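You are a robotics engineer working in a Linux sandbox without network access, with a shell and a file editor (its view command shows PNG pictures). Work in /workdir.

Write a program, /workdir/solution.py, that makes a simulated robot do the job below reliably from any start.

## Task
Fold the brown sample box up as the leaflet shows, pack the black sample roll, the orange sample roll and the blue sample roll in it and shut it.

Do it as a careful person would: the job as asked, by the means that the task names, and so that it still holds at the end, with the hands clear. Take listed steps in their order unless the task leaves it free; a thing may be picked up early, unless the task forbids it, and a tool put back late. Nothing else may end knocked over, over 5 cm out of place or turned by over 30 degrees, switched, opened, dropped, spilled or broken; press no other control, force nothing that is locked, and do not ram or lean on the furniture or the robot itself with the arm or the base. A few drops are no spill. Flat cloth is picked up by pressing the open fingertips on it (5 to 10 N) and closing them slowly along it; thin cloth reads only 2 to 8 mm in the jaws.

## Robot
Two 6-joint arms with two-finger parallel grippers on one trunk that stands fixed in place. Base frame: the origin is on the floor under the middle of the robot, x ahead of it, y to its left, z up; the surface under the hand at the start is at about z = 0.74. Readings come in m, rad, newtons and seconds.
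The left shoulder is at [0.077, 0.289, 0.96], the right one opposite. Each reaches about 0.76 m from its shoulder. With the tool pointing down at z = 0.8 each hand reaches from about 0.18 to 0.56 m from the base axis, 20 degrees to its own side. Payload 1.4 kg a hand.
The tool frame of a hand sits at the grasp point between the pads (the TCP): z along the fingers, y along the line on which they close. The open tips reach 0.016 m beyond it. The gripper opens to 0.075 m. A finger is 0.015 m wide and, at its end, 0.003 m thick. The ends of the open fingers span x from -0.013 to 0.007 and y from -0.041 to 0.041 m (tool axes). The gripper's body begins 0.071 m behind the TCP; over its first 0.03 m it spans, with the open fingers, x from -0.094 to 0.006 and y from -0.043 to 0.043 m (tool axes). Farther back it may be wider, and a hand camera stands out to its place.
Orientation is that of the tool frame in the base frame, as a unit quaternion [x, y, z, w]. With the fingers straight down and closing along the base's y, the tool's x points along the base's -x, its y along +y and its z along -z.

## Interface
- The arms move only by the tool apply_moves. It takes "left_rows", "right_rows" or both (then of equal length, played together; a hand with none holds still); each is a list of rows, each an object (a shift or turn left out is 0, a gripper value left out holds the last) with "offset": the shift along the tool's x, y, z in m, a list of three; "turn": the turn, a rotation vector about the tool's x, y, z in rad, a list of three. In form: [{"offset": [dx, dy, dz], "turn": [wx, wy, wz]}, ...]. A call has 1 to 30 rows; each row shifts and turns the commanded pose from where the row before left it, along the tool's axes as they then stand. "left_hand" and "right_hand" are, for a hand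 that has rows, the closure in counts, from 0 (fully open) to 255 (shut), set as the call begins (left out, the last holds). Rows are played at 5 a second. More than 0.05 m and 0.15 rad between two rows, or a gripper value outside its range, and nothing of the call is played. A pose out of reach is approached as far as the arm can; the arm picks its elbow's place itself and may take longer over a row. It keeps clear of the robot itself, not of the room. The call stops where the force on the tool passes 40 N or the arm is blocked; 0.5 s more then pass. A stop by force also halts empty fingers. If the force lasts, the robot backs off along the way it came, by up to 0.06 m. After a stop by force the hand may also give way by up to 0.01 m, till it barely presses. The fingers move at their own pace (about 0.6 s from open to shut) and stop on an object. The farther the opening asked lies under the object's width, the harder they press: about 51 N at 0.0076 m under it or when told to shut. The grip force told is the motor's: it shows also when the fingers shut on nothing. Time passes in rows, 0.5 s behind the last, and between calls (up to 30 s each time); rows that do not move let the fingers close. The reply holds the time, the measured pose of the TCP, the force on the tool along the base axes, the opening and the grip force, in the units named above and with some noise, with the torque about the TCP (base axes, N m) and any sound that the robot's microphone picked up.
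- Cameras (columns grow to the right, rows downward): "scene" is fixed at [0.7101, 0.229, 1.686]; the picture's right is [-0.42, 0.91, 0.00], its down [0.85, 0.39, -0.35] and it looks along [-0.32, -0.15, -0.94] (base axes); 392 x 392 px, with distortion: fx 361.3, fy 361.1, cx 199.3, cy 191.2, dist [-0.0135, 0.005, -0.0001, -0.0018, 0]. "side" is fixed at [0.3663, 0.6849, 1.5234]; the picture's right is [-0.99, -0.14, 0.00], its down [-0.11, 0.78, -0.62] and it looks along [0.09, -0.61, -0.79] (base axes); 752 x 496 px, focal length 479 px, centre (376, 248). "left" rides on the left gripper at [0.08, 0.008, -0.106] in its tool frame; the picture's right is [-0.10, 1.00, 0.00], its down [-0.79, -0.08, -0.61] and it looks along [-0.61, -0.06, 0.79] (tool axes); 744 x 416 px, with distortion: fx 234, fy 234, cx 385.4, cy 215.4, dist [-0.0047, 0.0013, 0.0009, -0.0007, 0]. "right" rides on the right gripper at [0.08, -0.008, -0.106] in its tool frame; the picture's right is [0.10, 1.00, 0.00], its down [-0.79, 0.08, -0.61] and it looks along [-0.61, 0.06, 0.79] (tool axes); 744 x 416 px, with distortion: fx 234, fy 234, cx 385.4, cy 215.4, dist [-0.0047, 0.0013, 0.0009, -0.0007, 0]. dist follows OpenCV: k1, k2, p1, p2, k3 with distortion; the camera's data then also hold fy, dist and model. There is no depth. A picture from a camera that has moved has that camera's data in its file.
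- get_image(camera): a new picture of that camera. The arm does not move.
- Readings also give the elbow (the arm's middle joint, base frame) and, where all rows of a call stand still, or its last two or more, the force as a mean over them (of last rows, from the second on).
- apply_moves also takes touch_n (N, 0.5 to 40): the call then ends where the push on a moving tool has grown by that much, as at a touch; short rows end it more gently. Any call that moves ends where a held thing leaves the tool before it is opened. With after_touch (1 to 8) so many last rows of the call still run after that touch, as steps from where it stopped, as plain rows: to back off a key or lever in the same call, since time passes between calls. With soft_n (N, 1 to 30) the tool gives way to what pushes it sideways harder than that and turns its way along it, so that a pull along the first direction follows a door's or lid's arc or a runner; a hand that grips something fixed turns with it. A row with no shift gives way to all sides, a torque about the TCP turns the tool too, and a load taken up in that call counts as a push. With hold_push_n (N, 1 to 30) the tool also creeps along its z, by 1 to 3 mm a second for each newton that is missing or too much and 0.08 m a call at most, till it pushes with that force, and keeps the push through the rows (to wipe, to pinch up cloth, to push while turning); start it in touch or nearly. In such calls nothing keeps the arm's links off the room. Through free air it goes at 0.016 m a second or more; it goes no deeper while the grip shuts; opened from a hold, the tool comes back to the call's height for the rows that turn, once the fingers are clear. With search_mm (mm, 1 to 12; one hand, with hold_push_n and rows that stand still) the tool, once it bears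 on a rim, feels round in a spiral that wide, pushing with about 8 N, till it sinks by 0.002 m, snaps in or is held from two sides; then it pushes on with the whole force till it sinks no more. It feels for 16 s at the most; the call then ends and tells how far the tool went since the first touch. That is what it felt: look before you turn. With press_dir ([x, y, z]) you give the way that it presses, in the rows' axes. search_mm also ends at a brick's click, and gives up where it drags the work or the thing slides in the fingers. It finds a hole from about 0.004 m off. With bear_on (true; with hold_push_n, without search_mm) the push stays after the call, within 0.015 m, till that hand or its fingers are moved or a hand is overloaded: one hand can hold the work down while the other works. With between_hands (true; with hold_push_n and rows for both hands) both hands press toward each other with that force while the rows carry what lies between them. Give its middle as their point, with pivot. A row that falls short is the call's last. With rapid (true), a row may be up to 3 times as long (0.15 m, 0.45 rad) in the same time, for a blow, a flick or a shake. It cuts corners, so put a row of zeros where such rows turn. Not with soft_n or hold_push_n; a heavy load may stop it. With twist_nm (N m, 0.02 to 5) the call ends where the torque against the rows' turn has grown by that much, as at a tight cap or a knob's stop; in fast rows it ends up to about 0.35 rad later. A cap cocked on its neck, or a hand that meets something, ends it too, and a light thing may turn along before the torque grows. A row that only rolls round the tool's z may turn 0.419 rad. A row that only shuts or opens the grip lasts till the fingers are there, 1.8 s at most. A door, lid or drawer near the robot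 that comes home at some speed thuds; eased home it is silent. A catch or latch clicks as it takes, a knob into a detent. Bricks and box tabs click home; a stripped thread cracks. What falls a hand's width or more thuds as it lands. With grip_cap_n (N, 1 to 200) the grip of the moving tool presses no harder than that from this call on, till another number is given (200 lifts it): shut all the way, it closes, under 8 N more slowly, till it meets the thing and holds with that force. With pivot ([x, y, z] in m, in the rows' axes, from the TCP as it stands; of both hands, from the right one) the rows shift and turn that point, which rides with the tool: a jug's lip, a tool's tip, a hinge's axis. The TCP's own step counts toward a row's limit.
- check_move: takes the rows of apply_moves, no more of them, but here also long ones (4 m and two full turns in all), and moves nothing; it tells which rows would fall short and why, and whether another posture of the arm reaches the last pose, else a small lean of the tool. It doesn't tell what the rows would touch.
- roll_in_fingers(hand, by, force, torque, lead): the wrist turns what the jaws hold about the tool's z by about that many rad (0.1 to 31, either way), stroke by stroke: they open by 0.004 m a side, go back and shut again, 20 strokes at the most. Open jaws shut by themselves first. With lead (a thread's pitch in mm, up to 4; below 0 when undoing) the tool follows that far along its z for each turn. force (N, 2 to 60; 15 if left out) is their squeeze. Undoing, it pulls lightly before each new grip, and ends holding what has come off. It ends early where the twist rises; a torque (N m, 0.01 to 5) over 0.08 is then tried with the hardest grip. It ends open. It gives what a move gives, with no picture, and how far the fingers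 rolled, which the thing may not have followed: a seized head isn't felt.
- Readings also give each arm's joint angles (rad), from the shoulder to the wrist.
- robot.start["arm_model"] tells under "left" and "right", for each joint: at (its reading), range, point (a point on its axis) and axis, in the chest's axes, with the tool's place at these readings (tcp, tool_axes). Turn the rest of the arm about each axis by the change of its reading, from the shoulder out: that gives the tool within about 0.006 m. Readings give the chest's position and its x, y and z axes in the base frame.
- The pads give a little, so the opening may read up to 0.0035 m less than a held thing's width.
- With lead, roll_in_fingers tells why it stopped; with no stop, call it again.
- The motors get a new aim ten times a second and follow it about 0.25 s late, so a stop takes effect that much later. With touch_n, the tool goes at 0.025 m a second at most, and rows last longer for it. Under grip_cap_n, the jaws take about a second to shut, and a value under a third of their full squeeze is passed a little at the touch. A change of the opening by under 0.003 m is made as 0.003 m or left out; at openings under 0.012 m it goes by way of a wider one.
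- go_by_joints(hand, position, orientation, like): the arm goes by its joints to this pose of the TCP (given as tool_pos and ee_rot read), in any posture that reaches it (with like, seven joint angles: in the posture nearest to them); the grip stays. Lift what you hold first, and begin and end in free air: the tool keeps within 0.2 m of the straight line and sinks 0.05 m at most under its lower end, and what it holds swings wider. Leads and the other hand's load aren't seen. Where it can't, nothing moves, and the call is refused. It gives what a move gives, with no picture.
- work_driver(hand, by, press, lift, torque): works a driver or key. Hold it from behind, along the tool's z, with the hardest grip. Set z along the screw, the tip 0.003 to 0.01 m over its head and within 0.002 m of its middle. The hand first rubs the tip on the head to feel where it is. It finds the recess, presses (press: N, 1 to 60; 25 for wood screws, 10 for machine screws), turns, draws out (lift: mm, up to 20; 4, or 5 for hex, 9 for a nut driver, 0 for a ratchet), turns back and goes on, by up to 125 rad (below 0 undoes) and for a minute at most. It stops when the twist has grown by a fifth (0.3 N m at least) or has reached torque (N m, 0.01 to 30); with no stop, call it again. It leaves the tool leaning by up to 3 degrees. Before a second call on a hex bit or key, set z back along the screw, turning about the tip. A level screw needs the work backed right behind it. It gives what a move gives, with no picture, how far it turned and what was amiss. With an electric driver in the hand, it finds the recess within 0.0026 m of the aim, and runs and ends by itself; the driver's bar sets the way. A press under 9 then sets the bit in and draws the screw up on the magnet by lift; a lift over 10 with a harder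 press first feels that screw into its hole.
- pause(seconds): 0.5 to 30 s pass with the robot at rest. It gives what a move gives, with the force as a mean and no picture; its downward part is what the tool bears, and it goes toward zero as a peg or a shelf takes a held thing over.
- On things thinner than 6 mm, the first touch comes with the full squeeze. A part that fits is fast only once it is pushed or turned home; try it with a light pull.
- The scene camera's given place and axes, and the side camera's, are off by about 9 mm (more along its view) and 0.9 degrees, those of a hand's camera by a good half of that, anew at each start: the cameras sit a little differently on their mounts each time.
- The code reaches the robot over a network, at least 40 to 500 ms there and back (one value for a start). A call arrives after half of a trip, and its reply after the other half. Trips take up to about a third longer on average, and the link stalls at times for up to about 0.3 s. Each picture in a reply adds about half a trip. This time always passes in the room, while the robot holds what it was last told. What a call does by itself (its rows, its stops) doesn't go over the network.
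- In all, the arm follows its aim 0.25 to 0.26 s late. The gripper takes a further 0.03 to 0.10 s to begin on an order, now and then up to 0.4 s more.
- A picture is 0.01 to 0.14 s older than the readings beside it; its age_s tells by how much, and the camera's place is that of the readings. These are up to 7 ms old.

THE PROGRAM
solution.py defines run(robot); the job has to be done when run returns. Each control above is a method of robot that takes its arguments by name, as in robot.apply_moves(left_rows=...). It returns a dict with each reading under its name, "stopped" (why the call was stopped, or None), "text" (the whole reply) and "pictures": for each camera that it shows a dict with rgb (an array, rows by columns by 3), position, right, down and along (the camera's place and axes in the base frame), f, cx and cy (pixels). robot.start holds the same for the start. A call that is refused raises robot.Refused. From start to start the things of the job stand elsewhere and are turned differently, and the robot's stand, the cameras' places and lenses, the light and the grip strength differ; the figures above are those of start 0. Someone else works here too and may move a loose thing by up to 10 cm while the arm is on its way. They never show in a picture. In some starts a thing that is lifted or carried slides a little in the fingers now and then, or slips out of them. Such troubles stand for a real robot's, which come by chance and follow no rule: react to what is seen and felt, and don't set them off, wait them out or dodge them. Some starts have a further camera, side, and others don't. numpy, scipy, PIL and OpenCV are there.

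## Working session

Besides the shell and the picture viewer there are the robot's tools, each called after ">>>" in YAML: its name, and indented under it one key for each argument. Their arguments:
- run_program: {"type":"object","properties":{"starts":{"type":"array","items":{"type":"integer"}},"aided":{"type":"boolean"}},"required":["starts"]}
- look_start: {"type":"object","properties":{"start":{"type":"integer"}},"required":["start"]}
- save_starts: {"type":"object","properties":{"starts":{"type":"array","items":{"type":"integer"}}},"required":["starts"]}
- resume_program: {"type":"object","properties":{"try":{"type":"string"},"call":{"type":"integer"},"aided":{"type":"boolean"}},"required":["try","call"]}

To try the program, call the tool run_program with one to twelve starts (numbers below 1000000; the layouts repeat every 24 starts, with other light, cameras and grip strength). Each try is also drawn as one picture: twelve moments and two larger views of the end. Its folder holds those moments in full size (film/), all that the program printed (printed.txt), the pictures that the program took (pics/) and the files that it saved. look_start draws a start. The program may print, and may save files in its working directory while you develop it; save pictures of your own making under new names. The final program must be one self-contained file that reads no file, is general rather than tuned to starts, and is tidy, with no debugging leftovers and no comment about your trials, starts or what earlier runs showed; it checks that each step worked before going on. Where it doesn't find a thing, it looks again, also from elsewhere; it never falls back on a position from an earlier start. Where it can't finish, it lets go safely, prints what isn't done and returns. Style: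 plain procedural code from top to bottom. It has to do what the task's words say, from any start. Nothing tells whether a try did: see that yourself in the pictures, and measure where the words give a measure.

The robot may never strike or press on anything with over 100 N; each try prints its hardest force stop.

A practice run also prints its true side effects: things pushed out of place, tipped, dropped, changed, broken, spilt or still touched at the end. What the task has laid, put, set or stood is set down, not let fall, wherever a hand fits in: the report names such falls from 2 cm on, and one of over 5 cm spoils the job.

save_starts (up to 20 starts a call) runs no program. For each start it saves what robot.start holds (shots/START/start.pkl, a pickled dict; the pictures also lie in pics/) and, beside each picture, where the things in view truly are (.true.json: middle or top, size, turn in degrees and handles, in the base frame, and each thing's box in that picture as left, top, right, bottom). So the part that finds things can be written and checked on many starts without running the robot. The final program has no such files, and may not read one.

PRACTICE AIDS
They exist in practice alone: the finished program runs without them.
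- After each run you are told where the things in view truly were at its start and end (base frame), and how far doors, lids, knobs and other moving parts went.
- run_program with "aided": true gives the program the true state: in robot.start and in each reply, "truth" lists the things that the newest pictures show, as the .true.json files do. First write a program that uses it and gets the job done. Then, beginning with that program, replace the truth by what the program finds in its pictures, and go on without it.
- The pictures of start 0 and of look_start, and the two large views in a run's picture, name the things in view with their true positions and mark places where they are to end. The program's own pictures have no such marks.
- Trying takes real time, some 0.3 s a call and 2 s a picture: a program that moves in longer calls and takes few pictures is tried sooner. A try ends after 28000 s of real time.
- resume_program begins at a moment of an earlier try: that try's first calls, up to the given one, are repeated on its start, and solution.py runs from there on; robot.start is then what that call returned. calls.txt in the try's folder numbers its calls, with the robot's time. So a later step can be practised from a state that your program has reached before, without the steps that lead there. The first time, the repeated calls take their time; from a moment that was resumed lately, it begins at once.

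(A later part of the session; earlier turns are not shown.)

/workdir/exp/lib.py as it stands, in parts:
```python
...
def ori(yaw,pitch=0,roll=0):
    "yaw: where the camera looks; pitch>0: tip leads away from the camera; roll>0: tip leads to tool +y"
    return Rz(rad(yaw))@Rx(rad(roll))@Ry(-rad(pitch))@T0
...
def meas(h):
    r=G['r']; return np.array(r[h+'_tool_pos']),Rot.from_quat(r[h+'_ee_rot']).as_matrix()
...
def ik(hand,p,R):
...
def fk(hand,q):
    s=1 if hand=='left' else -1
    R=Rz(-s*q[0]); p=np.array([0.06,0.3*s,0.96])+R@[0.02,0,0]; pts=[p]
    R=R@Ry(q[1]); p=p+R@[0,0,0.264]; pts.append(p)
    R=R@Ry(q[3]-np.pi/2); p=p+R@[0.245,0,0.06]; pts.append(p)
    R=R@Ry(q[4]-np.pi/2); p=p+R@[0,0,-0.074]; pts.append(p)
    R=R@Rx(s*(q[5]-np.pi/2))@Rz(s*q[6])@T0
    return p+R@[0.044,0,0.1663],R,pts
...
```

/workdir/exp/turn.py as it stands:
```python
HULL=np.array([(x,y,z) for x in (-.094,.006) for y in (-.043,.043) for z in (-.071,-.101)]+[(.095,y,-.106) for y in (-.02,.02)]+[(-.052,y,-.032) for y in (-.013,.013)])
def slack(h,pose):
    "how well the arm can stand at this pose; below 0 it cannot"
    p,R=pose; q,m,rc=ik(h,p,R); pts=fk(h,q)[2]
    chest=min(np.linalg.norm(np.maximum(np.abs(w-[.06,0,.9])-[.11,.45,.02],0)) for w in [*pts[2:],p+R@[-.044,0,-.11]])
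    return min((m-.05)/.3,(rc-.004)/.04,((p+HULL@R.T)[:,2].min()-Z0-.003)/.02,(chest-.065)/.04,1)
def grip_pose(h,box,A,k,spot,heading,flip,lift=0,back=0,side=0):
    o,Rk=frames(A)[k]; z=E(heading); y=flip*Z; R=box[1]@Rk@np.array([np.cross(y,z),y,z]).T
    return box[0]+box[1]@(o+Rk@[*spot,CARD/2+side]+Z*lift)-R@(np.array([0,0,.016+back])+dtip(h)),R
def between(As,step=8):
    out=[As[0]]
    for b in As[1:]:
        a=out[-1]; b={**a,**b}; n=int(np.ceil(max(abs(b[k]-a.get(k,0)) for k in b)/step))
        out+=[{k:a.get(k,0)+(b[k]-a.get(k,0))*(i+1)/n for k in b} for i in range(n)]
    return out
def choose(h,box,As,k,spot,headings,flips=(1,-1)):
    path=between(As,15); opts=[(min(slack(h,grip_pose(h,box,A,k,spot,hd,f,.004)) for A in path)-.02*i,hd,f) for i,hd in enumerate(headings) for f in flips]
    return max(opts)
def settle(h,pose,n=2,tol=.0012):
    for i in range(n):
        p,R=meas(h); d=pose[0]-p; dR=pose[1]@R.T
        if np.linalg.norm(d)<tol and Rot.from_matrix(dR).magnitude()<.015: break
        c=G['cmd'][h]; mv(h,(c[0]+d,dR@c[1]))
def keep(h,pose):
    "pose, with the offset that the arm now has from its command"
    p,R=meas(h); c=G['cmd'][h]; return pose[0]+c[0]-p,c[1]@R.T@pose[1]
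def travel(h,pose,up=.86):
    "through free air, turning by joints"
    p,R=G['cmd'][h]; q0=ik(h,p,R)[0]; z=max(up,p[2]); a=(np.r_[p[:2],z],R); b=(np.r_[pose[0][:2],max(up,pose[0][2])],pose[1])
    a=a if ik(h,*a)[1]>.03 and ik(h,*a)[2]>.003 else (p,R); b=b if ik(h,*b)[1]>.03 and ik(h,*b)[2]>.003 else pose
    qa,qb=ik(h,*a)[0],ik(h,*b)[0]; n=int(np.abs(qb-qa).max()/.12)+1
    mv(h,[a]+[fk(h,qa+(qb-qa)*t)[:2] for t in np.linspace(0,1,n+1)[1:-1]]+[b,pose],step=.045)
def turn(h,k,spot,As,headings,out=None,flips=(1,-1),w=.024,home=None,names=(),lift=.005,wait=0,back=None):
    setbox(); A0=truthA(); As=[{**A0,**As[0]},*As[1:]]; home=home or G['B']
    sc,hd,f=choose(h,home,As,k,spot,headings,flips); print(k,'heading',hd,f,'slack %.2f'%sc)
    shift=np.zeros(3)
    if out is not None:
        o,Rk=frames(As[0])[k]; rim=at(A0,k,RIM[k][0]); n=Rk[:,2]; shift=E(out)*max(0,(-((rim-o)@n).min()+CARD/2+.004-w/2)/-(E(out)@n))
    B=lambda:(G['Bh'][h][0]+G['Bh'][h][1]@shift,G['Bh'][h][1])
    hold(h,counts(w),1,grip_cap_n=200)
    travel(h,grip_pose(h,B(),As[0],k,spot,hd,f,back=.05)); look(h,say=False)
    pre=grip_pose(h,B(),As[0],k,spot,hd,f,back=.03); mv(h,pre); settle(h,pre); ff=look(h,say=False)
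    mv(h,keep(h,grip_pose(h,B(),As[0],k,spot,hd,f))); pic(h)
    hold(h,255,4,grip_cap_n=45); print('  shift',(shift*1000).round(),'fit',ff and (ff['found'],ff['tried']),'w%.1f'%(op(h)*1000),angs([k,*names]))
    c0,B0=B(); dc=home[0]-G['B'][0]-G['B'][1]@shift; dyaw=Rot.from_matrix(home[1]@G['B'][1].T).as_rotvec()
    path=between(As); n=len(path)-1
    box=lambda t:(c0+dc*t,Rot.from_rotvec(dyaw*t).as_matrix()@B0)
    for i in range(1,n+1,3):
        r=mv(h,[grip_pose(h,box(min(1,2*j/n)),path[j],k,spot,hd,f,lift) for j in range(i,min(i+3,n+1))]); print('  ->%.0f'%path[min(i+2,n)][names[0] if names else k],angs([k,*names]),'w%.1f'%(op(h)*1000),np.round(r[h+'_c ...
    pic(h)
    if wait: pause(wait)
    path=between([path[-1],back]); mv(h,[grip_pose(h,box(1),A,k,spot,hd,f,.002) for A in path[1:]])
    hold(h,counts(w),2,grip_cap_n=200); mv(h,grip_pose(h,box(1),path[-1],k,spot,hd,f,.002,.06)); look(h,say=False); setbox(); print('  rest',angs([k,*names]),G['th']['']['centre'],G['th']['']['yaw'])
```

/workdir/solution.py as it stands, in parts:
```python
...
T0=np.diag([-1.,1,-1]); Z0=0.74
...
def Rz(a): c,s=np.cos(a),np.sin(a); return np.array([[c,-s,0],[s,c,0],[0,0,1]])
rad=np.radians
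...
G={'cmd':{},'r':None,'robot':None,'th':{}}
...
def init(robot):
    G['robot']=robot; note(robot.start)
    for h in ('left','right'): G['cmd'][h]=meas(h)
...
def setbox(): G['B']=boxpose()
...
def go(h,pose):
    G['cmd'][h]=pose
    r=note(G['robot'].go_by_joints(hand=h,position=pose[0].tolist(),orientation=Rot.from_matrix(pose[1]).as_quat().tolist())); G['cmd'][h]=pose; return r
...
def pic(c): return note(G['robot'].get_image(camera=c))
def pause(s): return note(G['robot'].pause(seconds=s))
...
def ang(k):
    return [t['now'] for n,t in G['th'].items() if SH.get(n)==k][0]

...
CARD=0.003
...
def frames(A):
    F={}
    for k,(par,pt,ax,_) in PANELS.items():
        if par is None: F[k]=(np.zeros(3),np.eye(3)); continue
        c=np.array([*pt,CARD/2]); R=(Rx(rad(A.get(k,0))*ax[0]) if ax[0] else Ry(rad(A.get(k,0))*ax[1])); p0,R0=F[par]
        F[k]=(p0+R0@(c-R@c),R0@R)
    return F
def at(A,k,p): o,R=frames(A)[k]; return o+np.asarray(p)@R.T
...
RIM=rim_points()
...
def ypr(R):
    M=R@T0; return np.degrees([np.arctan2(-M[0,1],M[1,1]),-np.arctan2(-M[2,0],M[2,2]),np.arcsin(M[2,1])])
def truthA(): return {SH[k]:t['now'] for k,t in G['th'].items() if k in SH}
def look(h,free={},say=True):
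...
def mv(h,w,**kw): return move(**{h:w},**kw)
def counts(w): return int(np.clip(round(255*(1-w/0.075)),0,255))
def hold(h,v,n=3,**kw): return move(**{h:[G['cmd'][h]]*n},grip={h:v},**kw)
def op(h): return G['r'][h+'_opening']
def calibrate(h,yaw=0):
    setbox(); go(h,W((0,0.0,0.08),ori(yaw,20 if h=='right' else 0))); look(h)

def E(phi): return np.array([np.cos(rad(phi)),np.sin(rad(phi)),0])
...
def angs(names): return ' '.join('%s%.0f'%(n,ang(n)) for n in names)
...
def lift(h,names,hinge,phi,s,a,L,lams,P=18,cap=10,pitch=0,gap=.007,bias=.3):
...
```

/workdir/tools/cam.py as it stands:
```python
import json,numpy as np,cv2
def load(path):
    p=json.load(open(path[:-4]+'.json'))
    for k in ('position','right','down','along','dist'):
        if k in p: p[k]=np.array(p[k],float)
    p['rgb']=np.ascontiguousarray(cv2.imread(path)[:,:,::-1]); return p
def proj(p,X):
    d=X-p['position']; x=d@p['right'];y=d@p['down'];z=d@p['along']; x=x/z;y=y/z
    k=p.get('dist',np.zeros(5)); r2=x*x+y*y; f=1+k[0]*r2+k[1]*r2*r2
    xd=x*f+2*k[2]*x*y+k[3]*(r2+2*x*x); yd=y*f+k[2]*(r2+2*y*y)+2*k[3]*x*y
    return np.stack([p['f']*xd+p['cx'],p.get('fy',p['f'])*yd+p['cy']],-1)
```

```bash
cd /workdir; ls start0/pics v runs/035_start16 runs/035_start16/pics | head -80; cat tools/mont.py tools/L.py; tail -30 runs/035_start16/printed.txt
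```

```text
runs/035_start16:
calls.txt
film
film.png
log.pkl
pics
printed.txt
solution.py

runs/035_start16/pics:
000_left.json
000_left.png
000_right.json
000_right.png
000_scene.json
000_scene.png
000_side.json
000_side.png
003_left.json
003_left.png
006_left.json
006_left.png
013_left.json
013_left.png
016_left.json
016_left.png
023_left.json
023_left.png
026_left.json
026_left.png
029_left.json
029_left.png
033_left.json
033_left.png
043_left.json
043_left.png

start0/pics:
000_left.json
000_left.png
000_right.json
000_right.png
000_scene.json
000_scene.png
000_side.json
000_side.png

v:
a.png
b.png
scenes0.png
scenes1.png
import cv2,glob,numpy as np,sys
# mont.py run [idx...] : montage of the program's pictures
d=sorted(glob.glob(f'/workdir/runs/{int(sys.argv[1]):03d}_*'))[0]
f=[x for x in sorted(glob.glob(d+'/pics/*.png')) if '/000_' not in x]
sc=1.0;cols=2;idx=[]
for a in sys.argv[2:]:
    if a.startswith('s'): sc=float(a[1:])
    elif a.startswith('c'): cols=int(a[1:])
    elif ':' in a: idx+=list(range(len(f)))[slice(*[int(t) if t else None for t in a.split(':')])]
    else: idx.append(int(a))
if idx: f=[f[i] for i in idx]
I=[]
for x in f:
    im=cv2.imread(x)
    if 'left' in x[-9:] or 'right' in x[-10:]: im=im[::-1,::-1]
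    o=np.zeros((416,744,3),np.uint8); h,w=min(416,im.shape[0]),min(744,im.shape[1]); o[:h,:w]=im[-h:,:w]
    o=cv2.resize(o,None,fx=sc,fy=sc,interpolation=cv2.INTER_AREA if sc<1 else cv2.INTER_CUBIC)
    cv2.putText(o,x.split('/')[-1][:-4],(3,14),0,0.5,(0,0,255),2); I.append(o)
while len(I)%cols: I.append(0*I[0])
cv2.imwrite('/workdir/v/a.png',np.vstack([np.hstack(I[i:i+cols]) for i in range(0,len(I),cols)]))
print(len(f))
import sys,json,pickle,glob,os
sys.path.insert(0,'/workdir/tools')
exec(open('/workdir/exp/lib.py').read()); exec(open('/workdir/exp/see.py').read())
from cam import load
from kin import readlog
def start(s): return pickle.load(open(f'/workdir/shots/{s}/start.pkl','rb'))
def rpose(r,h): return np.array(r[h+'_tool_pos']),Rot.from_quat(r[h+'_ee_rot']).as_matrix()
POSES=json.load(open('/workdir/tools/poses.json'))
def truebox(s):
    x,y,a=POSES[str(s)] if isinstance(POSES,dict) else POSES[s]; return np.array([x,y,Z0]),Rz(a)
def outline(im,m,col):
    k=im.shape[0]/m.shape[0]; m=cv2.resize(m.astype(np.float32),im.shape[1::-1])>.5
    cv2.drawContours(im,cv2.findContours(m.astype(np.uint8),cv2.RETR_LIST,cv2.CHAIN_APPROX_NONE)[0],-1,col,1)
def tile(I,c,name='a'):
    while len(I)%c: I.append(0*I[0])
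    cv2.imwrite(f'/workdir/v/{name}.png',np.vstack([np.hstack(I[i:i+c]) for i in range(0,len(I),c)]))
def rundir(n): return sorted(glob.glob(f'/workdir/runs/{n:03d}_*'))[0]
def runpics(n,cams=('left','right')):
    "(name, hand, cam, reply, cmd, truth) for each hand picture of a run"
    d=rundir(n); log=readlog(d+'/log.pkl'); th={}; T=[]
    for r,c in log:
        tr=r.get('truth') or []; tr=tr['things'] if isinstance(tr,dict) else tr
        th={**th,**{t['name'].replace('brown sample box','').strip():t for t in tr}}; T.append(th)
    last=0
    for f in sorted(glob.glob(d+'/pics/*.png')):
        h=f[:-4].split('_')[-1]
        if h not in cams or '/000_' in f: continue
        cam=load(f); off=np.array([.08,.008 if h=='left' else -.008,-.106])
        e=[np.linalg.norm(rpose(r,h)[0]+rpose(r,h)[1]@off-cam['position'])+(0 if 'age' in r['text'] or 'icture' in r['text'] else .0003)+(1 if i<=last else 0)+i*1e-6 for i,(r,c) in enumerate(log)]
        last=i=int(np.argmin(e)); yield f.split('/')[-1][:-4],h,cam,log[i][0],log[i][1],T[i]
def thbox(th): return np.r_[th['']['centre'][:2],Z0],Rz(rad(th['']['yaw']))
def thA(th): return {SH[k]:t['now'] for k,t in th.items() if k in SH}
def ypr(R):
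    M=R@T0; return np.degrees([np.arctan2(-M[0,1],M[1,1]),-np.arctan2(-M[2,0],M[2,2]),np.arcsin(M[2,1])])
tips left [-0.0844 -2.1019 10.3569] 0.13148513214960417
   see l w75.1 [-35.    5.8  82.5] [40.1  4.2 81.3] [-91.1  -2.4  -0.9] 104 114 {}
box [0.401 0.112 0.74 ] 2.0
dragged    t13  box[0,0,1],10,0
box [0.395 0.185 0.74 ] 10.0
dragged    t23  box[0,0,1],12,0
RBE lift w51.3 [93.  76.6  3.1] [ 93.2 127.8   1. ] | 8 w48 RBE12 | 18 w45 RBE22 | 28 w42 RBE33 | 36 w42 RBE41 | 44 w42 RBE48 rest RBE20
RBE heading -115 -1 slack 0.93
Traceback (most recent call last):
  File "solution.py", line 406, in run
    turn(h,ear,(.099*su,.096*sv),[{ear:g},{side:62}],[-90*sv-su*sv*d for d in (25,35,45,15)],90*sv,home=home,names=[side],back={side:30,ear:g-15})
    ~~~~^^^^^^^^^^^^^^^^^^^^^^^^^^^^^^^^^^^^^^^^^^^^^^^^^^^^^^^^^^^^^^^^^^^^^^^^^^^^^^^^^^^^^^^^^^^^^^^^^^^^^^^^^^^^^^^^^^^^^^^^^^^^^^^^^^^^^^^^^^
  File "solution.py", line 386, in turn
    travel(h,grip_pose(h,B(),As[0],k,spot,hd,f,back=.05)); look(h,say=False)
    ~~~~~~^^^^^^^^^^^^^^^^^^^^^^^^^^^^^^^^^^^^^^^^^^^^^^^
  File "solution.py", line 377, in travel
    mv(h,[a]+[fk(h,qa+(qb-qa)*t)[:2] for t in np.linspace(0,1,n+1)[1:-1]]+[b,pose],step=.045)
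    ~~^^^^^^^^^^^^^^^^^^^^^^^^^^^^^^^^^^^^^^^^^^^^^^^^^^^^^^^^^^^^^^^^^^^^^^^^^^^^^^^^^^^^^^^
  File "solution.py", line 294, in mv
    def mv(h,w,**kw): return move(**{h:w},**kw)
                             ~~~~^^^^^^^^^^^^^^
  File "solution.py", line 65, in move
    if mg<0.02 or rc<0.002: raise RuntimeError(f'{h} limit {q.round(2)} {mg:.2f} {rc:.3f}')
                            ^^^^^^^^^^^^^^^^^^^^^^^^^^^^^^^^^^^^^^^^^^^^^^^^^^^^^^^^^^^^^^^
RuntimeError: left limit [-0.19  1.26  0.    0.58  1.6   1.31 -0.12] -0.06 0.008
```

View /workdir/start0/pics/000_side.png

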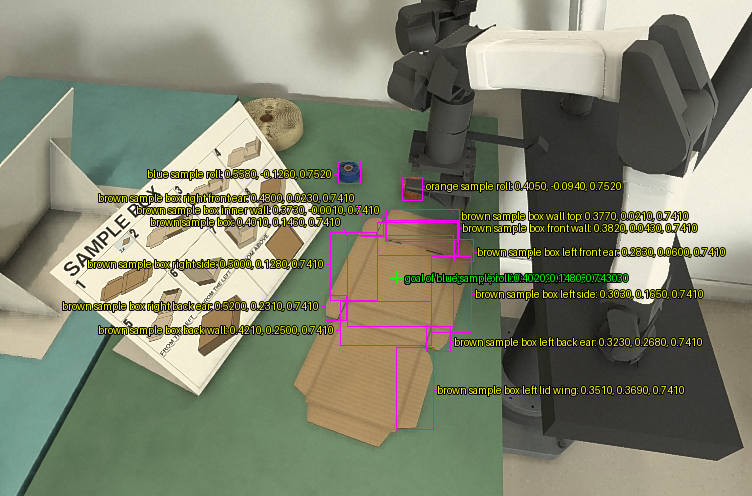

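```bash
cd /workdir; python -c "
import json;P=json.load(open('tools/poses.json'))
import numpy as np
for s in range(24):
    x,y,a=P[str(s)] if isinstance(P,dict) else P[s]; print(s,round(x,3),round(y,3),round(np.degrees(a)),end=' | ')
"; cat tools/top.py; python tools/top.py
```

```text
0 0.401 0.146 -11 | 1 0.503 0.089 -5 | 2 0.506 0.041 7 | 3 0.458 0.199 0 | 4 0.405 0.128 8 | 5 0.4 0.094 35 | 6 0.483 0.025 -7 | 7 0.407 -0.028 -30 | 8 0.438 0.066 10 | 9 0.455 0.127 -16 | 10 0.504 0.025 19 | 11 0.458 0.132 -26 | 12 0.5 0.218 8 | 13 0.521 0.204 61 | 14 0.496 0.073 6 | 15 0.402 0.117 -34 | 16 0.401 0.112 2 | 17 0.454 0.226 -16 | 18 0.45 0.085 36 | 19 0.418 0.223 -8 | 20 0.494 0.133 18 | 21 0.473 0.061 -4 | 22 0.448 0.253 -10 | 23 0.423 0.093 11 | exec(open('/workdir/tools/L.py').read())
I=[]
for s in range(24):
    cam=start(s)['pictures']['scene']
    xs=np.arange(0.9,0.0,-0.004); ys=np.arange(0.62,-0.5,-0.004); X=np.stack([*np.meshgrid(xs,ys,indexing='ij'),np.full((len(xs),len(ys)),Z0)],-1)
    q=project(cam,X); im=sample(cam['rgb'],q)[...,::-1].copy()
    P=lambda x,y:(int((0.62-y)/.004),int((0.9-x)/.004))
    for x in (.2,.4,.6): cv2.line(im,P(x,.62),P(x,.58),(0,0,255),1)
    for p in ((.4,0),(.06,.3),(.06,-.3)): cv2.circle(im,P(*p),2,(0,0,255),-1)
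    cv2.putText(im,str(s),(3,14),0,.5,(0,0,255),2); I.append(im)
tile(I,6)
```

View /workdir/v/a.png

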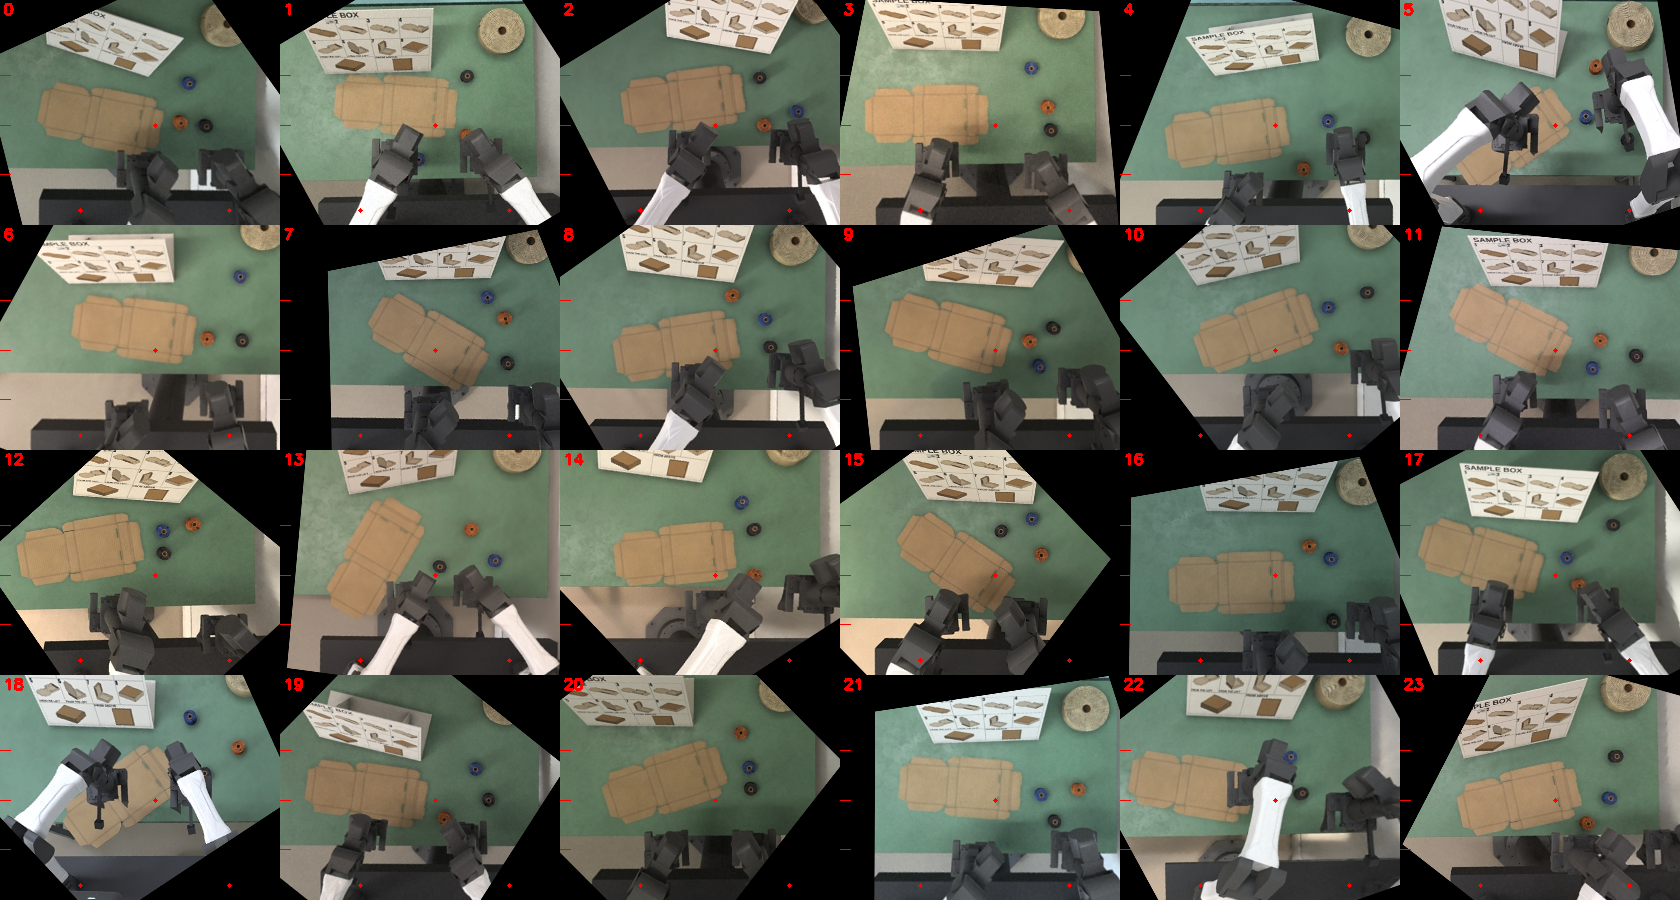

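```bash
cd /workdir; python - <<'E'
s=open('exp/turn.py').read()
a=s.index('def choose'); b=s.index('def settle')
s=s[:a]+'''def blend(a,b,t): return a[0]+(b[0]-a[0])*t,Rot.from_rotvec(Rot.from_matrix(b[1]@a[1].T).as_rotvec()*t).as_matrix()@a[1]
def P3(x,y,a): return np.array([x,y,Z0]),Rz(rad(a))
def choose(h,box,homes,As,back,k,spot,headings,flips=(1,-1)):
    path=between(As,20); n=len(path)-1; best=(-9,); last={**path[-1],**back}
    for i,hd in enumerate(headings):
        for f in flips:
            s0=min(slack(h,grip_pose(h,box,path[0],k,spot,hd,f,0,b)) for b in (0,.05))-.02*i
            for m,home in enumerate(homes):
                s=s0
                for j,(t,A,b) in enumerate([(1,path[-1],0),(1,last,.06)]+[(min(1,2*j/n),path[j],0) for j in range(1,n)]):
                    if s<=best[0]: break
                    s=min(s,slack(h,grip_pose(h,blend(box,home,t),A,k,spot,hd,f,.004,b))-.02*i-.005*m)
                if s>best[0]: best=(s,hd,f,home)
    return best
'''+s[b:]
a=s.index('def turn(')
s=s[:a]+'''def turn(h,k,spot,As,headings,out=None,flips=(1,-1),w=.024,homes=None,names=(),lift=.005,wait=0,back=None,cap=60):
    setbox(); A0=truthA(); As=[{**A0,**As[0]},*As[1:]]
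    sc,hd,f,home=choose(h,G['B'],homes or [G['B']],As,back,k,spot,headings,flips); print(k,'heading',hd,f,'slack %.2f'%sc,home[0],ypr(home[1]@T0).round()[0])
    shift=np.zeros(3)
    if out is not None:
        o,Rk=frames(As[0])[k]; rim=at(A0,k,RIM[k][0]); n=Rk[:,2]; shift=E(out)*max(0,(-((rim-o)@n).min()+CARD/2+.004-w/2)/-(E(out)@n))
    B=lambda:(G['Bh'][h][0]+G['Bh'][h][1]@shift,G['Bh'][h][1])
    hold(h,counts(w),1,grip_cap_n=200); G['Bh'].pop(h,0); G['Bh'][h]=G['B']
    travel(h,grip_pose(h,B(),As[0],k,spot,hd,f,back=.05)); look(h,say=False)
    pre=grip_pose(h,B(),As[0],k,spot,hd,f,back=.03); mv(h,pre); settle(h,pre); ff=look(h,say=False)
    mv(h,keep(h,grip_pose(h,B(),As[0],k,spot,hd,f))); pic(h)
    hold(h,255,4,grip_cap_n=cap); print('  shift',(shift*1000).round(),'fit',ff and (ff['found'],ff['tried']),'w%.1f'%(op(h)*1000),angs([k,*names]))
    b0=B(); b1=(b0[0]+home[0]-G['B'][0]-G['B'][1]@shift,home[1]@G['B'][1].T@b0[1])
    path=between(As); n=len(path)-1
    for i in range(1,n+1,3):
        r=mv(h,[grip_pose(h,blend(b0,b1,min(1,2*j/n)),path[j],k,spot,hd,f,lift) for j in range(i,min(i+3,n+1))]); print('  ->%.0f'%path[min(i+2,n)][names[0] if names else k],angs([k,*names]),'w%.1f'%(op(h)*1000),np.round(r[h+'_contact_force']),np.round(r[h+'_moment'],2),G['th']['']['tilt'])
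    pic(h)
    if wait: pause(wait)
    path=between([path[-1],back]); mv(h,[grip_pose(h,b1,A,k,spot,hd,f,.002) for A in path[1:]])
    hold(h,counts(w),2,grip_cap_n=200); mv(h,grip_pose(h,b1,path[-1],k,spot,hd,f,.002,.06)); look(h,say=False); setbox(); print('  rest',angs([k,*names]),G['th']['']['centre'],G['th']['']['yaw'])
'''
open('exp/turn.py','w').write(s)
E
cat > exp/e5.py <<'E'
HOMES=[P3(x,y,a) for a in (15,30,0,45) for x in (.39,.42,.36) for y in (.2,.25,.15)]
def run(robot):
    init(robot); setbox(); h='left'
    go('right',(np.array([0.3,-0.3,0.95]),T0)); calibrate(h,-90)
    for side,ear,su,sv,g in (('LS','LBE',-1,1,65),('RS','RBE',1,1,65)):
        for k in range(4):
            lift(h,[ear],(.097*su,.0832*sv),90*sv,sv,.015,.0453 if sv>0 else .0493,[8,18,28,36,44,52],P=16,cap=8)
            if ang(ear)>g-47: break
        turn(h,ear,(.099*su,.096*sv),[{ear:g},{side:62}],[-90*sv-su*sv*d for d in (25,35,15,45,5,-5)],90*sv,homes=HOMES,names=[side],back={side:30,ear:g-15})
        turn(h,side,(.098*su,.078*sv),[{side:68},{side:150}],[90+90*su+su*d for d in (30,20,40,10,0)],90-90*su,homes=[P3(x,y,a) for a in (45,35) for x in (.38,.36) for y in (.22,.26)],names=[side,ear],back={side:84},w=.03)
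E
./mk e5; python - <<'E'
exec(open('/workdir/solution.py').read())
import time
for b in [(.401,.112,2),(.506,.041,7),(.407,-.028,-30),(.454,.226,-16),(.521,.204,61),(.4,.094,35)]:
  for side,ear,su,sv,g in (('LS','LBE',-1,1,65),('RS','RBE',1,1,65)):
    t=time.time(); r=choose('left',P3(*b),HOMES,[{ear:g},{side:62}],{side:30,ear:g-15},ear,(.099*su,.096*sv),[-90*sv-su*sv*d for d in (25,35,15,45,5,-5)])
    print(b,ear,round(r[0],2),r[1:3],r[3][0],ypr(r[3][1]@T0).round()[0],round(time.time()-t,1))
E
```

```text
(0.401, 0.112, 2) LBE 0.34 (-65, -1) [0.39 0.2  0.74] 15.0 0.1
(0.401, 0.112, 2) RBE -0.06 (-95, -1) [0.39 0.2  0.74] 15.0 0.0
(0.506, 0.041, 7) LBE 1.0 (-65, -1) [0.39 0.2  0.74] 15.0 0.0
(0.506, 0.041, 7) RBE -1.37 (-85, -1) [0.39 0.2  0.74] 15.0 0.0
(0.407, -0.028, -30) LBE 1.0 (-65, -1) [0.39 0.2  0.74] 15.0 0.0
(0.407, -0.028, -30) RBE -1.68 (-85, -1) [0.39 0.2  0.74] 15.0 0.0
(0.454, 0.226, -16) LBE 1.0 (-65, -1) [0.39 0.2  0.74] 15.0 0.0
(0.454, 0.226, -16) RBE -1.37 (-85, -1) [0.39 0.2  0.74] 15.0 0.1
(0.521, 0.204, 61) LBE 1.0 (-65, -1) [0.39 0.2  0.74] 15.0 0.0
(0.521, 0.204, 61) RBE 1.0 (-115, -1) [0.39 0.2  0.74] 15.0 0.0
(0.4, 0.094, 35) LBE -0.44 (-75, -1) [0.39 0.2  0.74] 15.0 0.0
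(0.4, 0.094, 35) RBE 1.0 (-115, -1) [0.39 0.2  0.74] 15.0 0.0
```

>>> run_program:
  starts: [16]
  aided: true

```text
start 16: the program crashed; ended at 224 s after 164 calls; force stops 0; side effects: none; picture: runs/036_start16/film.png
truly, at the start (base frame, m): brown sample box middle [0.401, 0.112, 0.741], turned 2.0 degrees; black sample roll middle [0.259, -0.205, 0.752], turned -180.0 degrees; brown sample box inside top [0.401, 0.114, 0.743], turned 2.0 degrees; orange sample roll middle [0.545, -0.114, 0.752], turned 149.0 degrees; blue sample roll middle [0.496, -0.197, 0.752], turned -14.0 degrees; brown sample box left side middle [0.301, 0.109, 0.741], turned to 0.0 degrees (shut 90.0, open 0.0); brown sample box left front ear middle [0.305, 0.003, 0.741], turned to 0.0 degrees (shut 90.0, open 0.0); brown sample box left back ear middle [0.298, 0.214, 0.741], turned to 0.0 degrees (shut 90.0, open 0.0); brown sample box front wall middle [0.405, 0.007, 0.741], turned to -0.0 degrees (shut 90.0, open 0.0); brown sample box inner wall middle [0.406, -0.038, 0.741], turned to 0.0 degrees (shut 90.0, open 0.0); brown sample box wall top middle [0.406, -0.016, 0.741], turned to 0.0 degrees (shut 90.0, open 0.0); brown sample box back wall middle [0.398, 0.218, 0.741], turned to -0.0 degrees (shut 90.0, open 0.0); brown sample box right side middle [0.502, 0.116, 0.741], turned to 0.0 degrees (shut 90.0, open 0.0); brown sample box right front ear middle [0.505, 0.009, 0.741], turned to 0.0 degrees (shut 90.0, open 0.0); brown sample box left lid wing middle [0.303, 0.318, 0.741], turned to 0.0 degrees (shut 90.0, open 0.0); brown sample box right back ear middle [0.498, 0.221, 0.741], turned to 0.0 degrees (shut 90.0, open 0.0)
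truly, at the end (base frame, m): brown sample box middle [0.383, -0.003, 0.742], turned -8.0 degrees; black sample roll middle [0.259, -0.205, 0.752], turned -180.0 degrees; brown sample box inside top [0.383, -0.001, 0.743], turned -8.0 degrees; orange sample roll middle [0.545, -0.114, 0.752], turned 149.0 degrees; blue sample roll middle [0.496, -0.197, 0.752], turned -14.0 degrees; brown sample box lid flap middle [0.428, 0.296, 0.742], turned to 0.0 degrees (shut 90.0, open 0.0); brown sample box lid middle [0.413, 0.201, 0.742], turned to 0.1 degrees (shut 90.0, open 0.0); brown sample box left lid wing middle [0.323, 0.217, 0.742], turned to 0.0 degrees (shut 90.0, open 0.0); brown sample box right lid wing middle [0.504, 0.19, 0.742], turned to 0.0 degrees (shut 90.0, open 0.0); brown sample box back wall middle [0.398, 0.102, 0.742], turned to -0.1 degrees (shut 90.0, open 0.0); brown sample box left back ear middle [0.299, 0.114, 0.751], turned to 25.7 degrees (shut 90.0, open 0.0); brown sample box inner wall middle [0.361, -0.151, 0.742], turned to 0.0 degrees (shut 90.0, open 0.0); brown sample box right back ear middle [0.498, 0.086, 0.747], turned to 13.1 degrees (shut 90.0, open 0.0); brown sample box wall top middle [0.364, -0.13, 0.742], turned to 0.0 degrees (shut 90.0, open 0.0); brown sample box front wall middle [0.367, -0.107, 0.742], turned to -0.0 degrees (shut 90.0, open 0.0); brown sample box left front ear middle [0.268, -0.094, 0.742], turned to 0.0 degrees (shut 90.0, open 0.0)
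truly, parts that move: brown sample box left side turns from 90 (shut) to 0 (open) degrees: 0 at the start, 0 to 0 on the way, -0 at the end; brown sample box left front ear turns from 90 (shut) to 0 (open) degrees: 0 at the start, 0 to 0 on the way, 0 at the end; brown sample box left back ear turns from 90 (shut) to 0 (open) degrees: 0 at the start, 0 to 72.4 on the way, 25.7 at the end; brown sample box front wall turns from 90 (shut) to 0 (open) degrees: -0 at the start, -0 to 0.1 on the way, -0 at the end; brown sample box inner wall turns from 90 (shut) to 0 (open) degrees: 0 at the start, 0 to 0 on the way, 0 at the end; brown sample box wall top turns from 90 (shut) to 0 (open) degrees: 0 at the start, 0 to 0 on the way, 0 at the end; brown sample box back wall turns from 90 (shut) to 0 (open) degrees: -0 at the start, -0.1 to 0.1 on the way, -0.1 at the end; brown sample box right side turns from 90 (shut) to 0 (open) degrees: 0 at the start, -0.6 to 0 on the way, -0.6 at the end
 -0.07 -0.05] 0
  ->135 LS-0 LS-0 LBE26 w0.0 [ 0. -1. -0.] [ 0.03 -0.04  0.04] 0
  ->150 LS-0 LS-0 LBE26 w0.0 [-2.  0.  1.] [ 0.01 -0.04  0.  ] 0
  rest LS-0 LS-0 LBE26 [0.404, 0.096, 0.742] 3.0
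RBE lift w60.0 [98.5 68.   3.3] [ 98.3 128.    0.9] | 8 w57 RBE13 | 18 w53 RBE26 rest RBE8
RBE lift w58.0 [96.7 69.   3.5] [ 96.6 126.9   1.2] | 8 w54 RBE21 | 18 w50 RBE34 rest RBE13
RBE lift w58.0 [97.1 68.6  3.1] [ 97.  126.6   0.8] | 8 w54 RBE26 | 18 w47 RBE38 rest RBE15
RBE lift w58.6 [96.7 67.9  3.3] [ 96.7 126.5   0.9] | 8 w55 RBE29 | 18 w46 RBE41 rest RBE17
RBE heading -95 -1 slack 0.18 [0.39 0.2  0.74] 15.0
  shift [ 0. 29.  0.] fit (138, 149) w0.0 RBE13 RS-1
  ->23 RBE13 RS-1 w0.0 [ 4.  1. -1.] [0.   0.05 0.01] 0
  ->46 RBE13 RS-1 w0.0 [ 2. -0.  1.] [ 0.01  0.11 -0.01] 0
  ->62 RBE13 RS-1 w0.0 [2. 0. 2.] [-0.03  0.09 -0.01] 0
  rest RBE13 RS-1 [0.383, -0.003, 0.742] -8.0
RS heading 220 1 slack -1.12 [0.38 0.26 0.74] 35.0
Traceback (most recent call last):
  File "solution.py", line 418, in run
    turn(h,side,(.098*su,.078*sv),[{side:68},{side:150}],[90+90*su+su*d for d in (30,20,40,10,0)],90-90*su,homes=[P3(x,y,a) for a in (45,35) for x in (.38,.36) for y in (.22,.26)],names=[side,ear],back={side:84},w=.03)
    ~~~~^^^^^^^^^^^^^^^^^^^^^^^^^^^^^^^^^^^^^^^^^^^^^^^^^^^^^^^^^^^^^^^^^^^^^^^^^^^^^^^^^^^^^^^^^^^^^^^^^^^^^^^^^^^^^^^^^^^^^^^^^^^^^^^^^^^^^^^^^^^^^^^^^^^^^^^^^^^^^^^^^^^^^^^^^^^^^^^^^^^^^^^^^^^^^^^^^^^^^^^^^^^^^^^^^^
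  File "solution.py", line 397, in turn
    travel(h,grip_pose(h,B(),As[0],k,spot,hd,f,back=.05)); look(h,say=False)
    ~~~~~~^^^^^^^^^^^^^^^^^^^^^^^^^^^^^^^^^^^^^^^^^^^^^^^
  File "solution.py", line 388, in travel
    mv(h,[a]+[fk(h,qa+(qb-qa)*t)[:2] for t in np.linspace(0,1,n+1)[1:-1]]+[b,pose],step=.045)
    ~~^^^^^^^^^^^^^^^^^^^^^^^^^^^^^^^^^^^^^^^^^^^^^^^^^^^^^^^^^^^^^^^^^^^^^^^^^^^^^^^^^^^^^^^
  File "solution.py", line 294, in mv
    def mv(h,w,**kw): return move(**{h:w},**kw)
                             ~~~~^^^^^^^^^^^^^^
  File "solution.py", line 65, in move
    if mg<0.02 or rc<0.002: raise RuntimeError(f'{h} limit {q.round(2)} {mg:.2f} {rc:.3f}')
                            ^^^^^^^^^^^^^^^^^^^^^^^^^^^^^^^^^^^^^^^^^^^^^^^^^^^^^^^^^^^^^^^
RuntimeError: left limit [0.05 1.4  0.   0.47 1.59 0.87 1.32] -0.05 0.003
```

```bash
cd /workdir; head -22 runs/036_start16/printed.txt | cut -c1-220; python tools/mont.py 36 4:12 s0.7 c2
```

```text
tips left [-0.0943 -2.0932 10.3719] 0.13923261570290496
   see l w75.1 [-34.8   6.5  83.3] [40.3  4.9 82.1] [-91.1  -2.4  -1. ] 104 115 {}
LBE lift w60.0 [-98.   68.7   3.3] [-98.3 128.7   0.6] | 8 w34 LBE0 | 18 w15 LBE0 | 28 w0 LBE0 rest LBE0
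LBE lift w45.8 [-95.6  82.9   3.2] [-95.6 128.7   2.4] | 8 w46 LBE10 | 18 w45 LBE21 | 28 w22 LBE10 | 36 w0 LBE10 rest LBE8
LBE lift w47.0 [-97.5  81.1   3.5] [-97.2 128.    1.9] | 8 w44 LBE24 | 18 w41 LBE35 | 28 w41 LBE46 | 36 w41 LBE55 | 44 w41 LBE64 | 52 w40 LBE72 rest LBE26
LBE heading -65 -1 slack 0.35 [0.39 0.2  0.74] 15.0
   | left hand out of reach, approached as far as the arm can: row 1 (row 1: the arm would meet the robot's body; short by 0.024 m and 0.035 rad)
   | left hand out of reach, approached as far as the arm can: row 1 (row 1: the arm would meet the robot's body; short by 0.025 m and 0.035 rad)
   | left hand out of reach, approached as far as the arm can: row 1 (row 1: the arm would meet the robot's body; short by 0.025 m and 0.035 rad)
   | left hand out of reach, approached as far as the arm can: row 1 (row 1: the arm would meet the robot's body; short by 0.03 m and 0.017 rad)
  shift [ 0. 24.  0.] fit (147, 230) w0.0 LBE26 LS-0
   | left hand out of reach, approached as far as the arm can: row 1 (row 1: the arm would meet the robot's body; short by 0.019 m and 0.052 rad)
  ->23 LBE26 LS-0 w0.0 [-1.  0.  0.] [-0.01  0.03 -0.03] 0
  ->46 LBE26 LS-0 w0.0 [-2. -2.  1.] [-0.02 -0.08  0.  ] 0
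  ->62 LBE26 LS-0 w0.0 [-4. -2.  2.] [-0.04 -0.11 -0.05] 0
  rest LBE26 LS-0 [0.404, 0.096, 0.742] 3.0
LS heading 0 1 slack 0.20 [0.36 0.22 0.74] 45.0
  shift [-27.   0.   0.] fit (140, 145) w0.0 LS-0 LS-0 LBE26
  ->90 LS-0 LS-0 LBE26 w0.0 [ 2. -2. -1.] [ 0.03  0.03 -0.04] 0
  ->113 LS-0 LS-0 LBE26 w0.0 [-3.  1.  3.] [-0.03 -0.07 -0.05] 0
  ->135 LS-0 LS-0 LBE26 w0.0 [ 0. -1. -0.] [ 0.03 -0.04  0.04] 0
  ->150 LS-0 LS-0 LBE26 w0.0 [-2.  0.  1.] [ 0.01 -0.04  0.  ] 0
8
```

View /workdir/v/a.png

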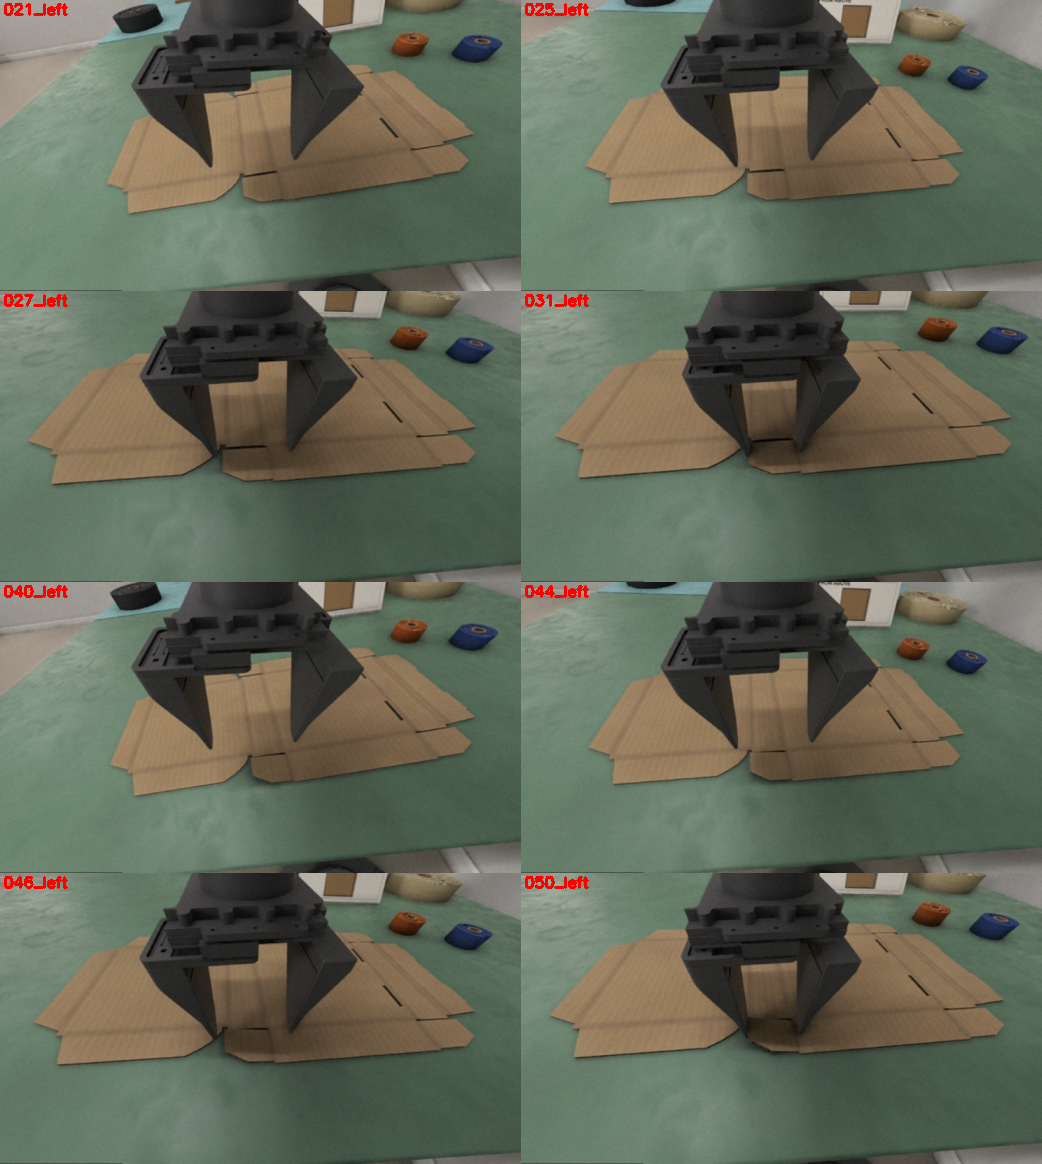

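```bash
cd /workdir
cat > exp/e6.py <<'E'
def rows_to(p0,poses):
    rows=[]
    for p in poses: rows.append({'offset':(p0[1].T@(p[0]-p0[0])).tolist(),'turn':Rot.from_matrix(p0[1].T@p[1]).as_rotvec().tolist()}); p0=p
    return rows
def run(robot):
    import pickle
    init(robot); setbox(); rng=np.random.default_rng(0); out=[]
    go('right',(np.array([0.3,-0.45,0.95]),T0)); go('left',(np.array([0.36,0.2,0.85]),T0)); h='left'
    for n in range(260):
        while True:
            p=np.array([rng.uniform(.18,.38),rng.uniform(-.1,.5),rng.uniform(.76,.86)]); R=ori(rng.uniform(-130,130),rng.uniform(-50,50),rng.uniform(-65,65)); q,m,rc=ik(h,p,R)
            if m>.05 and rc>.005 and (p+np.vstack([HULL,[-.044,0,-.2]])@R.T)[:,0].min()<.25: break
        start=meas(h); a=(np.array([.40,p[1]*.6+.1,.80]),R); q0=ik(h,*start)[0]; qa,m,rc=ik(h,*a)
        if m<.03 or rc<.003: continue
        path=[fk(h,q0+(qa-q0)*t)[:2] for t in (.25,.5,.75)]+[(a[0]+(p-a[0])*t,R) for t in np.linspace(0,1,22)]
        try: r=robot.check_move(left_rows=rows_to(G['cmd'][h],path))
        except robot.Refused as e: print(e); continue
        out.append((path,r['text']))
        if len(out)<5: print(r.keys(),r['text'][:600])
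    pickle.dump(out,open('probe.pkl','wb'))
E
./mk e6
```

```text
(no output)
```

>>> run_program:
  starts: [16]
  aided: true

```text
start 16: the program ran to its end; ended at 33 s after 218 calls; force stops 0; side effects: none; picture: runs/037_start16/film.png
truly, at the start (base frame, m): brown sample box middle [0.401, 0.112, 0.741], turned 2.0 degrees; black sample roll middle [0.259, -0.205, 0.752], turned -180.0 degrees; brown sample box inside top [0.401, 0.114, 0.743], turned 2.0 degrees; orange sample roll middle [0.545, -0.114, 0.752], turned 149.0 degrees; blue sample roll middle [0.496, -0.197, 0.752], turned -14.0 degrees; brown sample box left side middle [0.301, 0.109, 0.741], turned to 0.0 degrees (shut 90.0, open 0.0); brown sample box left front ear middle [0.305, 0.003, 0.741], turned to 0.0 degrees (shut 90.0, open 0.0); brown sample box left back ear middle [0.298, 0.214, 0.741], turned to 0.0 degrees (shut 90.0, open 0.0); brown sample box front wall middle [0.405, 0.007, 0.741], turned to -0.0 degrees (shut 90.0, open 0.0); brown sample box inner wall middle [0.406, -0.038, 0.741], turned to 0.0 degrees (shut 90.0, open 0.0); brown sample box wall top middle [0.406, -0.016, 0.741], turned to 0.0 degrees (shut 90.0, open 0.0); brown sample box back wall middle [0.398, 0.218, 0.741], turned to -0.0 degrees (shut 90.0, open 0.0); brown sample box right side middle [0.502, 0.116, 0.741], turned to 0.0 degrees (shut 90.0, open 0.0); brown sample box right front ear middle [0.505, 0.009, 0.741], turned to 0.0 degrees (shut 90.0, open 0.0); brown sample box left lid wing middle [0.303, 0.318, 0.741], turned to 0.0 degrees (shut 90.0, open 0.0); brown sample box right back ear middle [0.498, 0.221, 0.741], turned to 0.0 degrees (shut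 90.0, open 0.0)
truly, at the end (base frame, m): brown sample box middle [0.401, 0.112, 0.741], turned 2.0 degrees; black sample roll middle [0.259, -0.205, 0.752], turned -180.0 degrees; brown sample box inside top [0.401, 0.114, 0.743], turned 2.0 degrees; orange sample roll middle [0.545, -0.114, 0.752], turned 149.0 degrees; blue sample roll middle [0.496, -0.197, 0.752], turned -14.0 degrees; brown sample box back wall middle [0.398, 0.218, 0.741], turned to -0.0 degrees (shut 90.0, open 0.0); brown sample box left back ear middle [0.298, 0.214, 0.741], turned to 0.0 degrees (shut 90.0, open 0.0); brown sample box left side middle [0.301, 0.109, 0.741], turned to 0.0 degrees (shut 90.0, open 0.0); brown sample box lid middle [0.395, 0.319, 0.741], turned to 0.0 degrees (shut 90.0, open 0.0); brown sample box left lid wing middle [0.303, 0.318, 0.741], turned to 0.0 degrees (shut 90.0, open 0.0); brown sample box right back ear middle [0.498, 0.221, 0.741], turned to 0.0 degrees (shut 90.0, open 0.0); brown sample box right side middle [0.502, 0.116, 0.741], turned to 0.0 degrees (shut 90.0, open 0.0); brown sample box right lid wing middle [0.486, 0.324, 0.741], turned to 0.0 degrees (shut 90.0, open 0.0); brown sample box front wall middle [0.405, 0.007, 0.741], turned to -0.0 degrees (shut 90.0, open 0.0); brown sample box left front ear middle [0.305, 0.003, 0.741], turned to 0.0 degrees (shut 90.0, open 0.0); brown sample box lid flap middle [0.392, 0.415, 0.741], turned to 0.0 degrees (shut 90.0, open 0.0)
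truly, parts that move: brown sample box left side turns from 90 (shut) to 0 (open) degrees: 0 at the start, 0 to 0 on the way, 0 at the end; brown sample box left front ear turns from 90 (shut) to 0 (open) degrees: 0 at the start, 0 to 0 on the way, 0 at the end; brown sample box left back ear turns from 90 (shut) to 0 (open) degrees: 0 at the start, 0 to 0 on the way, 0 at the end; brown sample box front wall turns from 90 (shut) to 0 (open) degrees: -0 at the start, -0 to -0 on the way, -0 at the end; brown sample box inner wall turns from 90 (shut) to 0 (open) degrees: 0 at the start, 0 to 0 on the way, 0 at the end; brown sample box wall top turns from 90 (shut) to 0 (open) degrees: 0 at the start, 0 to 0 on the way, 0 at the end; brown sample box back wall turns from 90 (shut) to 0 (open) degrees: -0 at the start, -0 to -0 on the way, -0 at the end; brown sample box right side turns from 90 (shut) to 0 (open) degrees: 0 at the start, 0 to 0 on the way, 0 at the end
dict_keys(['stopped', 'text', 'every row is in reach', 'truth', 'pictures']) every row is in reach
dict_keys(['stopped', 'text', 'left hand would fall short', 'truth', 'pictures']) left hand would fall short: row 23, 24, 25 (row 23: the arm would meet the robot's body; short by 0.007 m and 0.0 rad; no clear posture reaches the last pose from here; it does with the tool turned by [0.122, 0.489, -0.14] rad about the base axes)
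dict_keys(['stopped', 'text', 'every row is in reach', 'truth', 'pictures']) every row is in reach
dict_keys(['stopped', 'text', 'every row is in reach', 'truth', 'pictures']) every row is in reach
```

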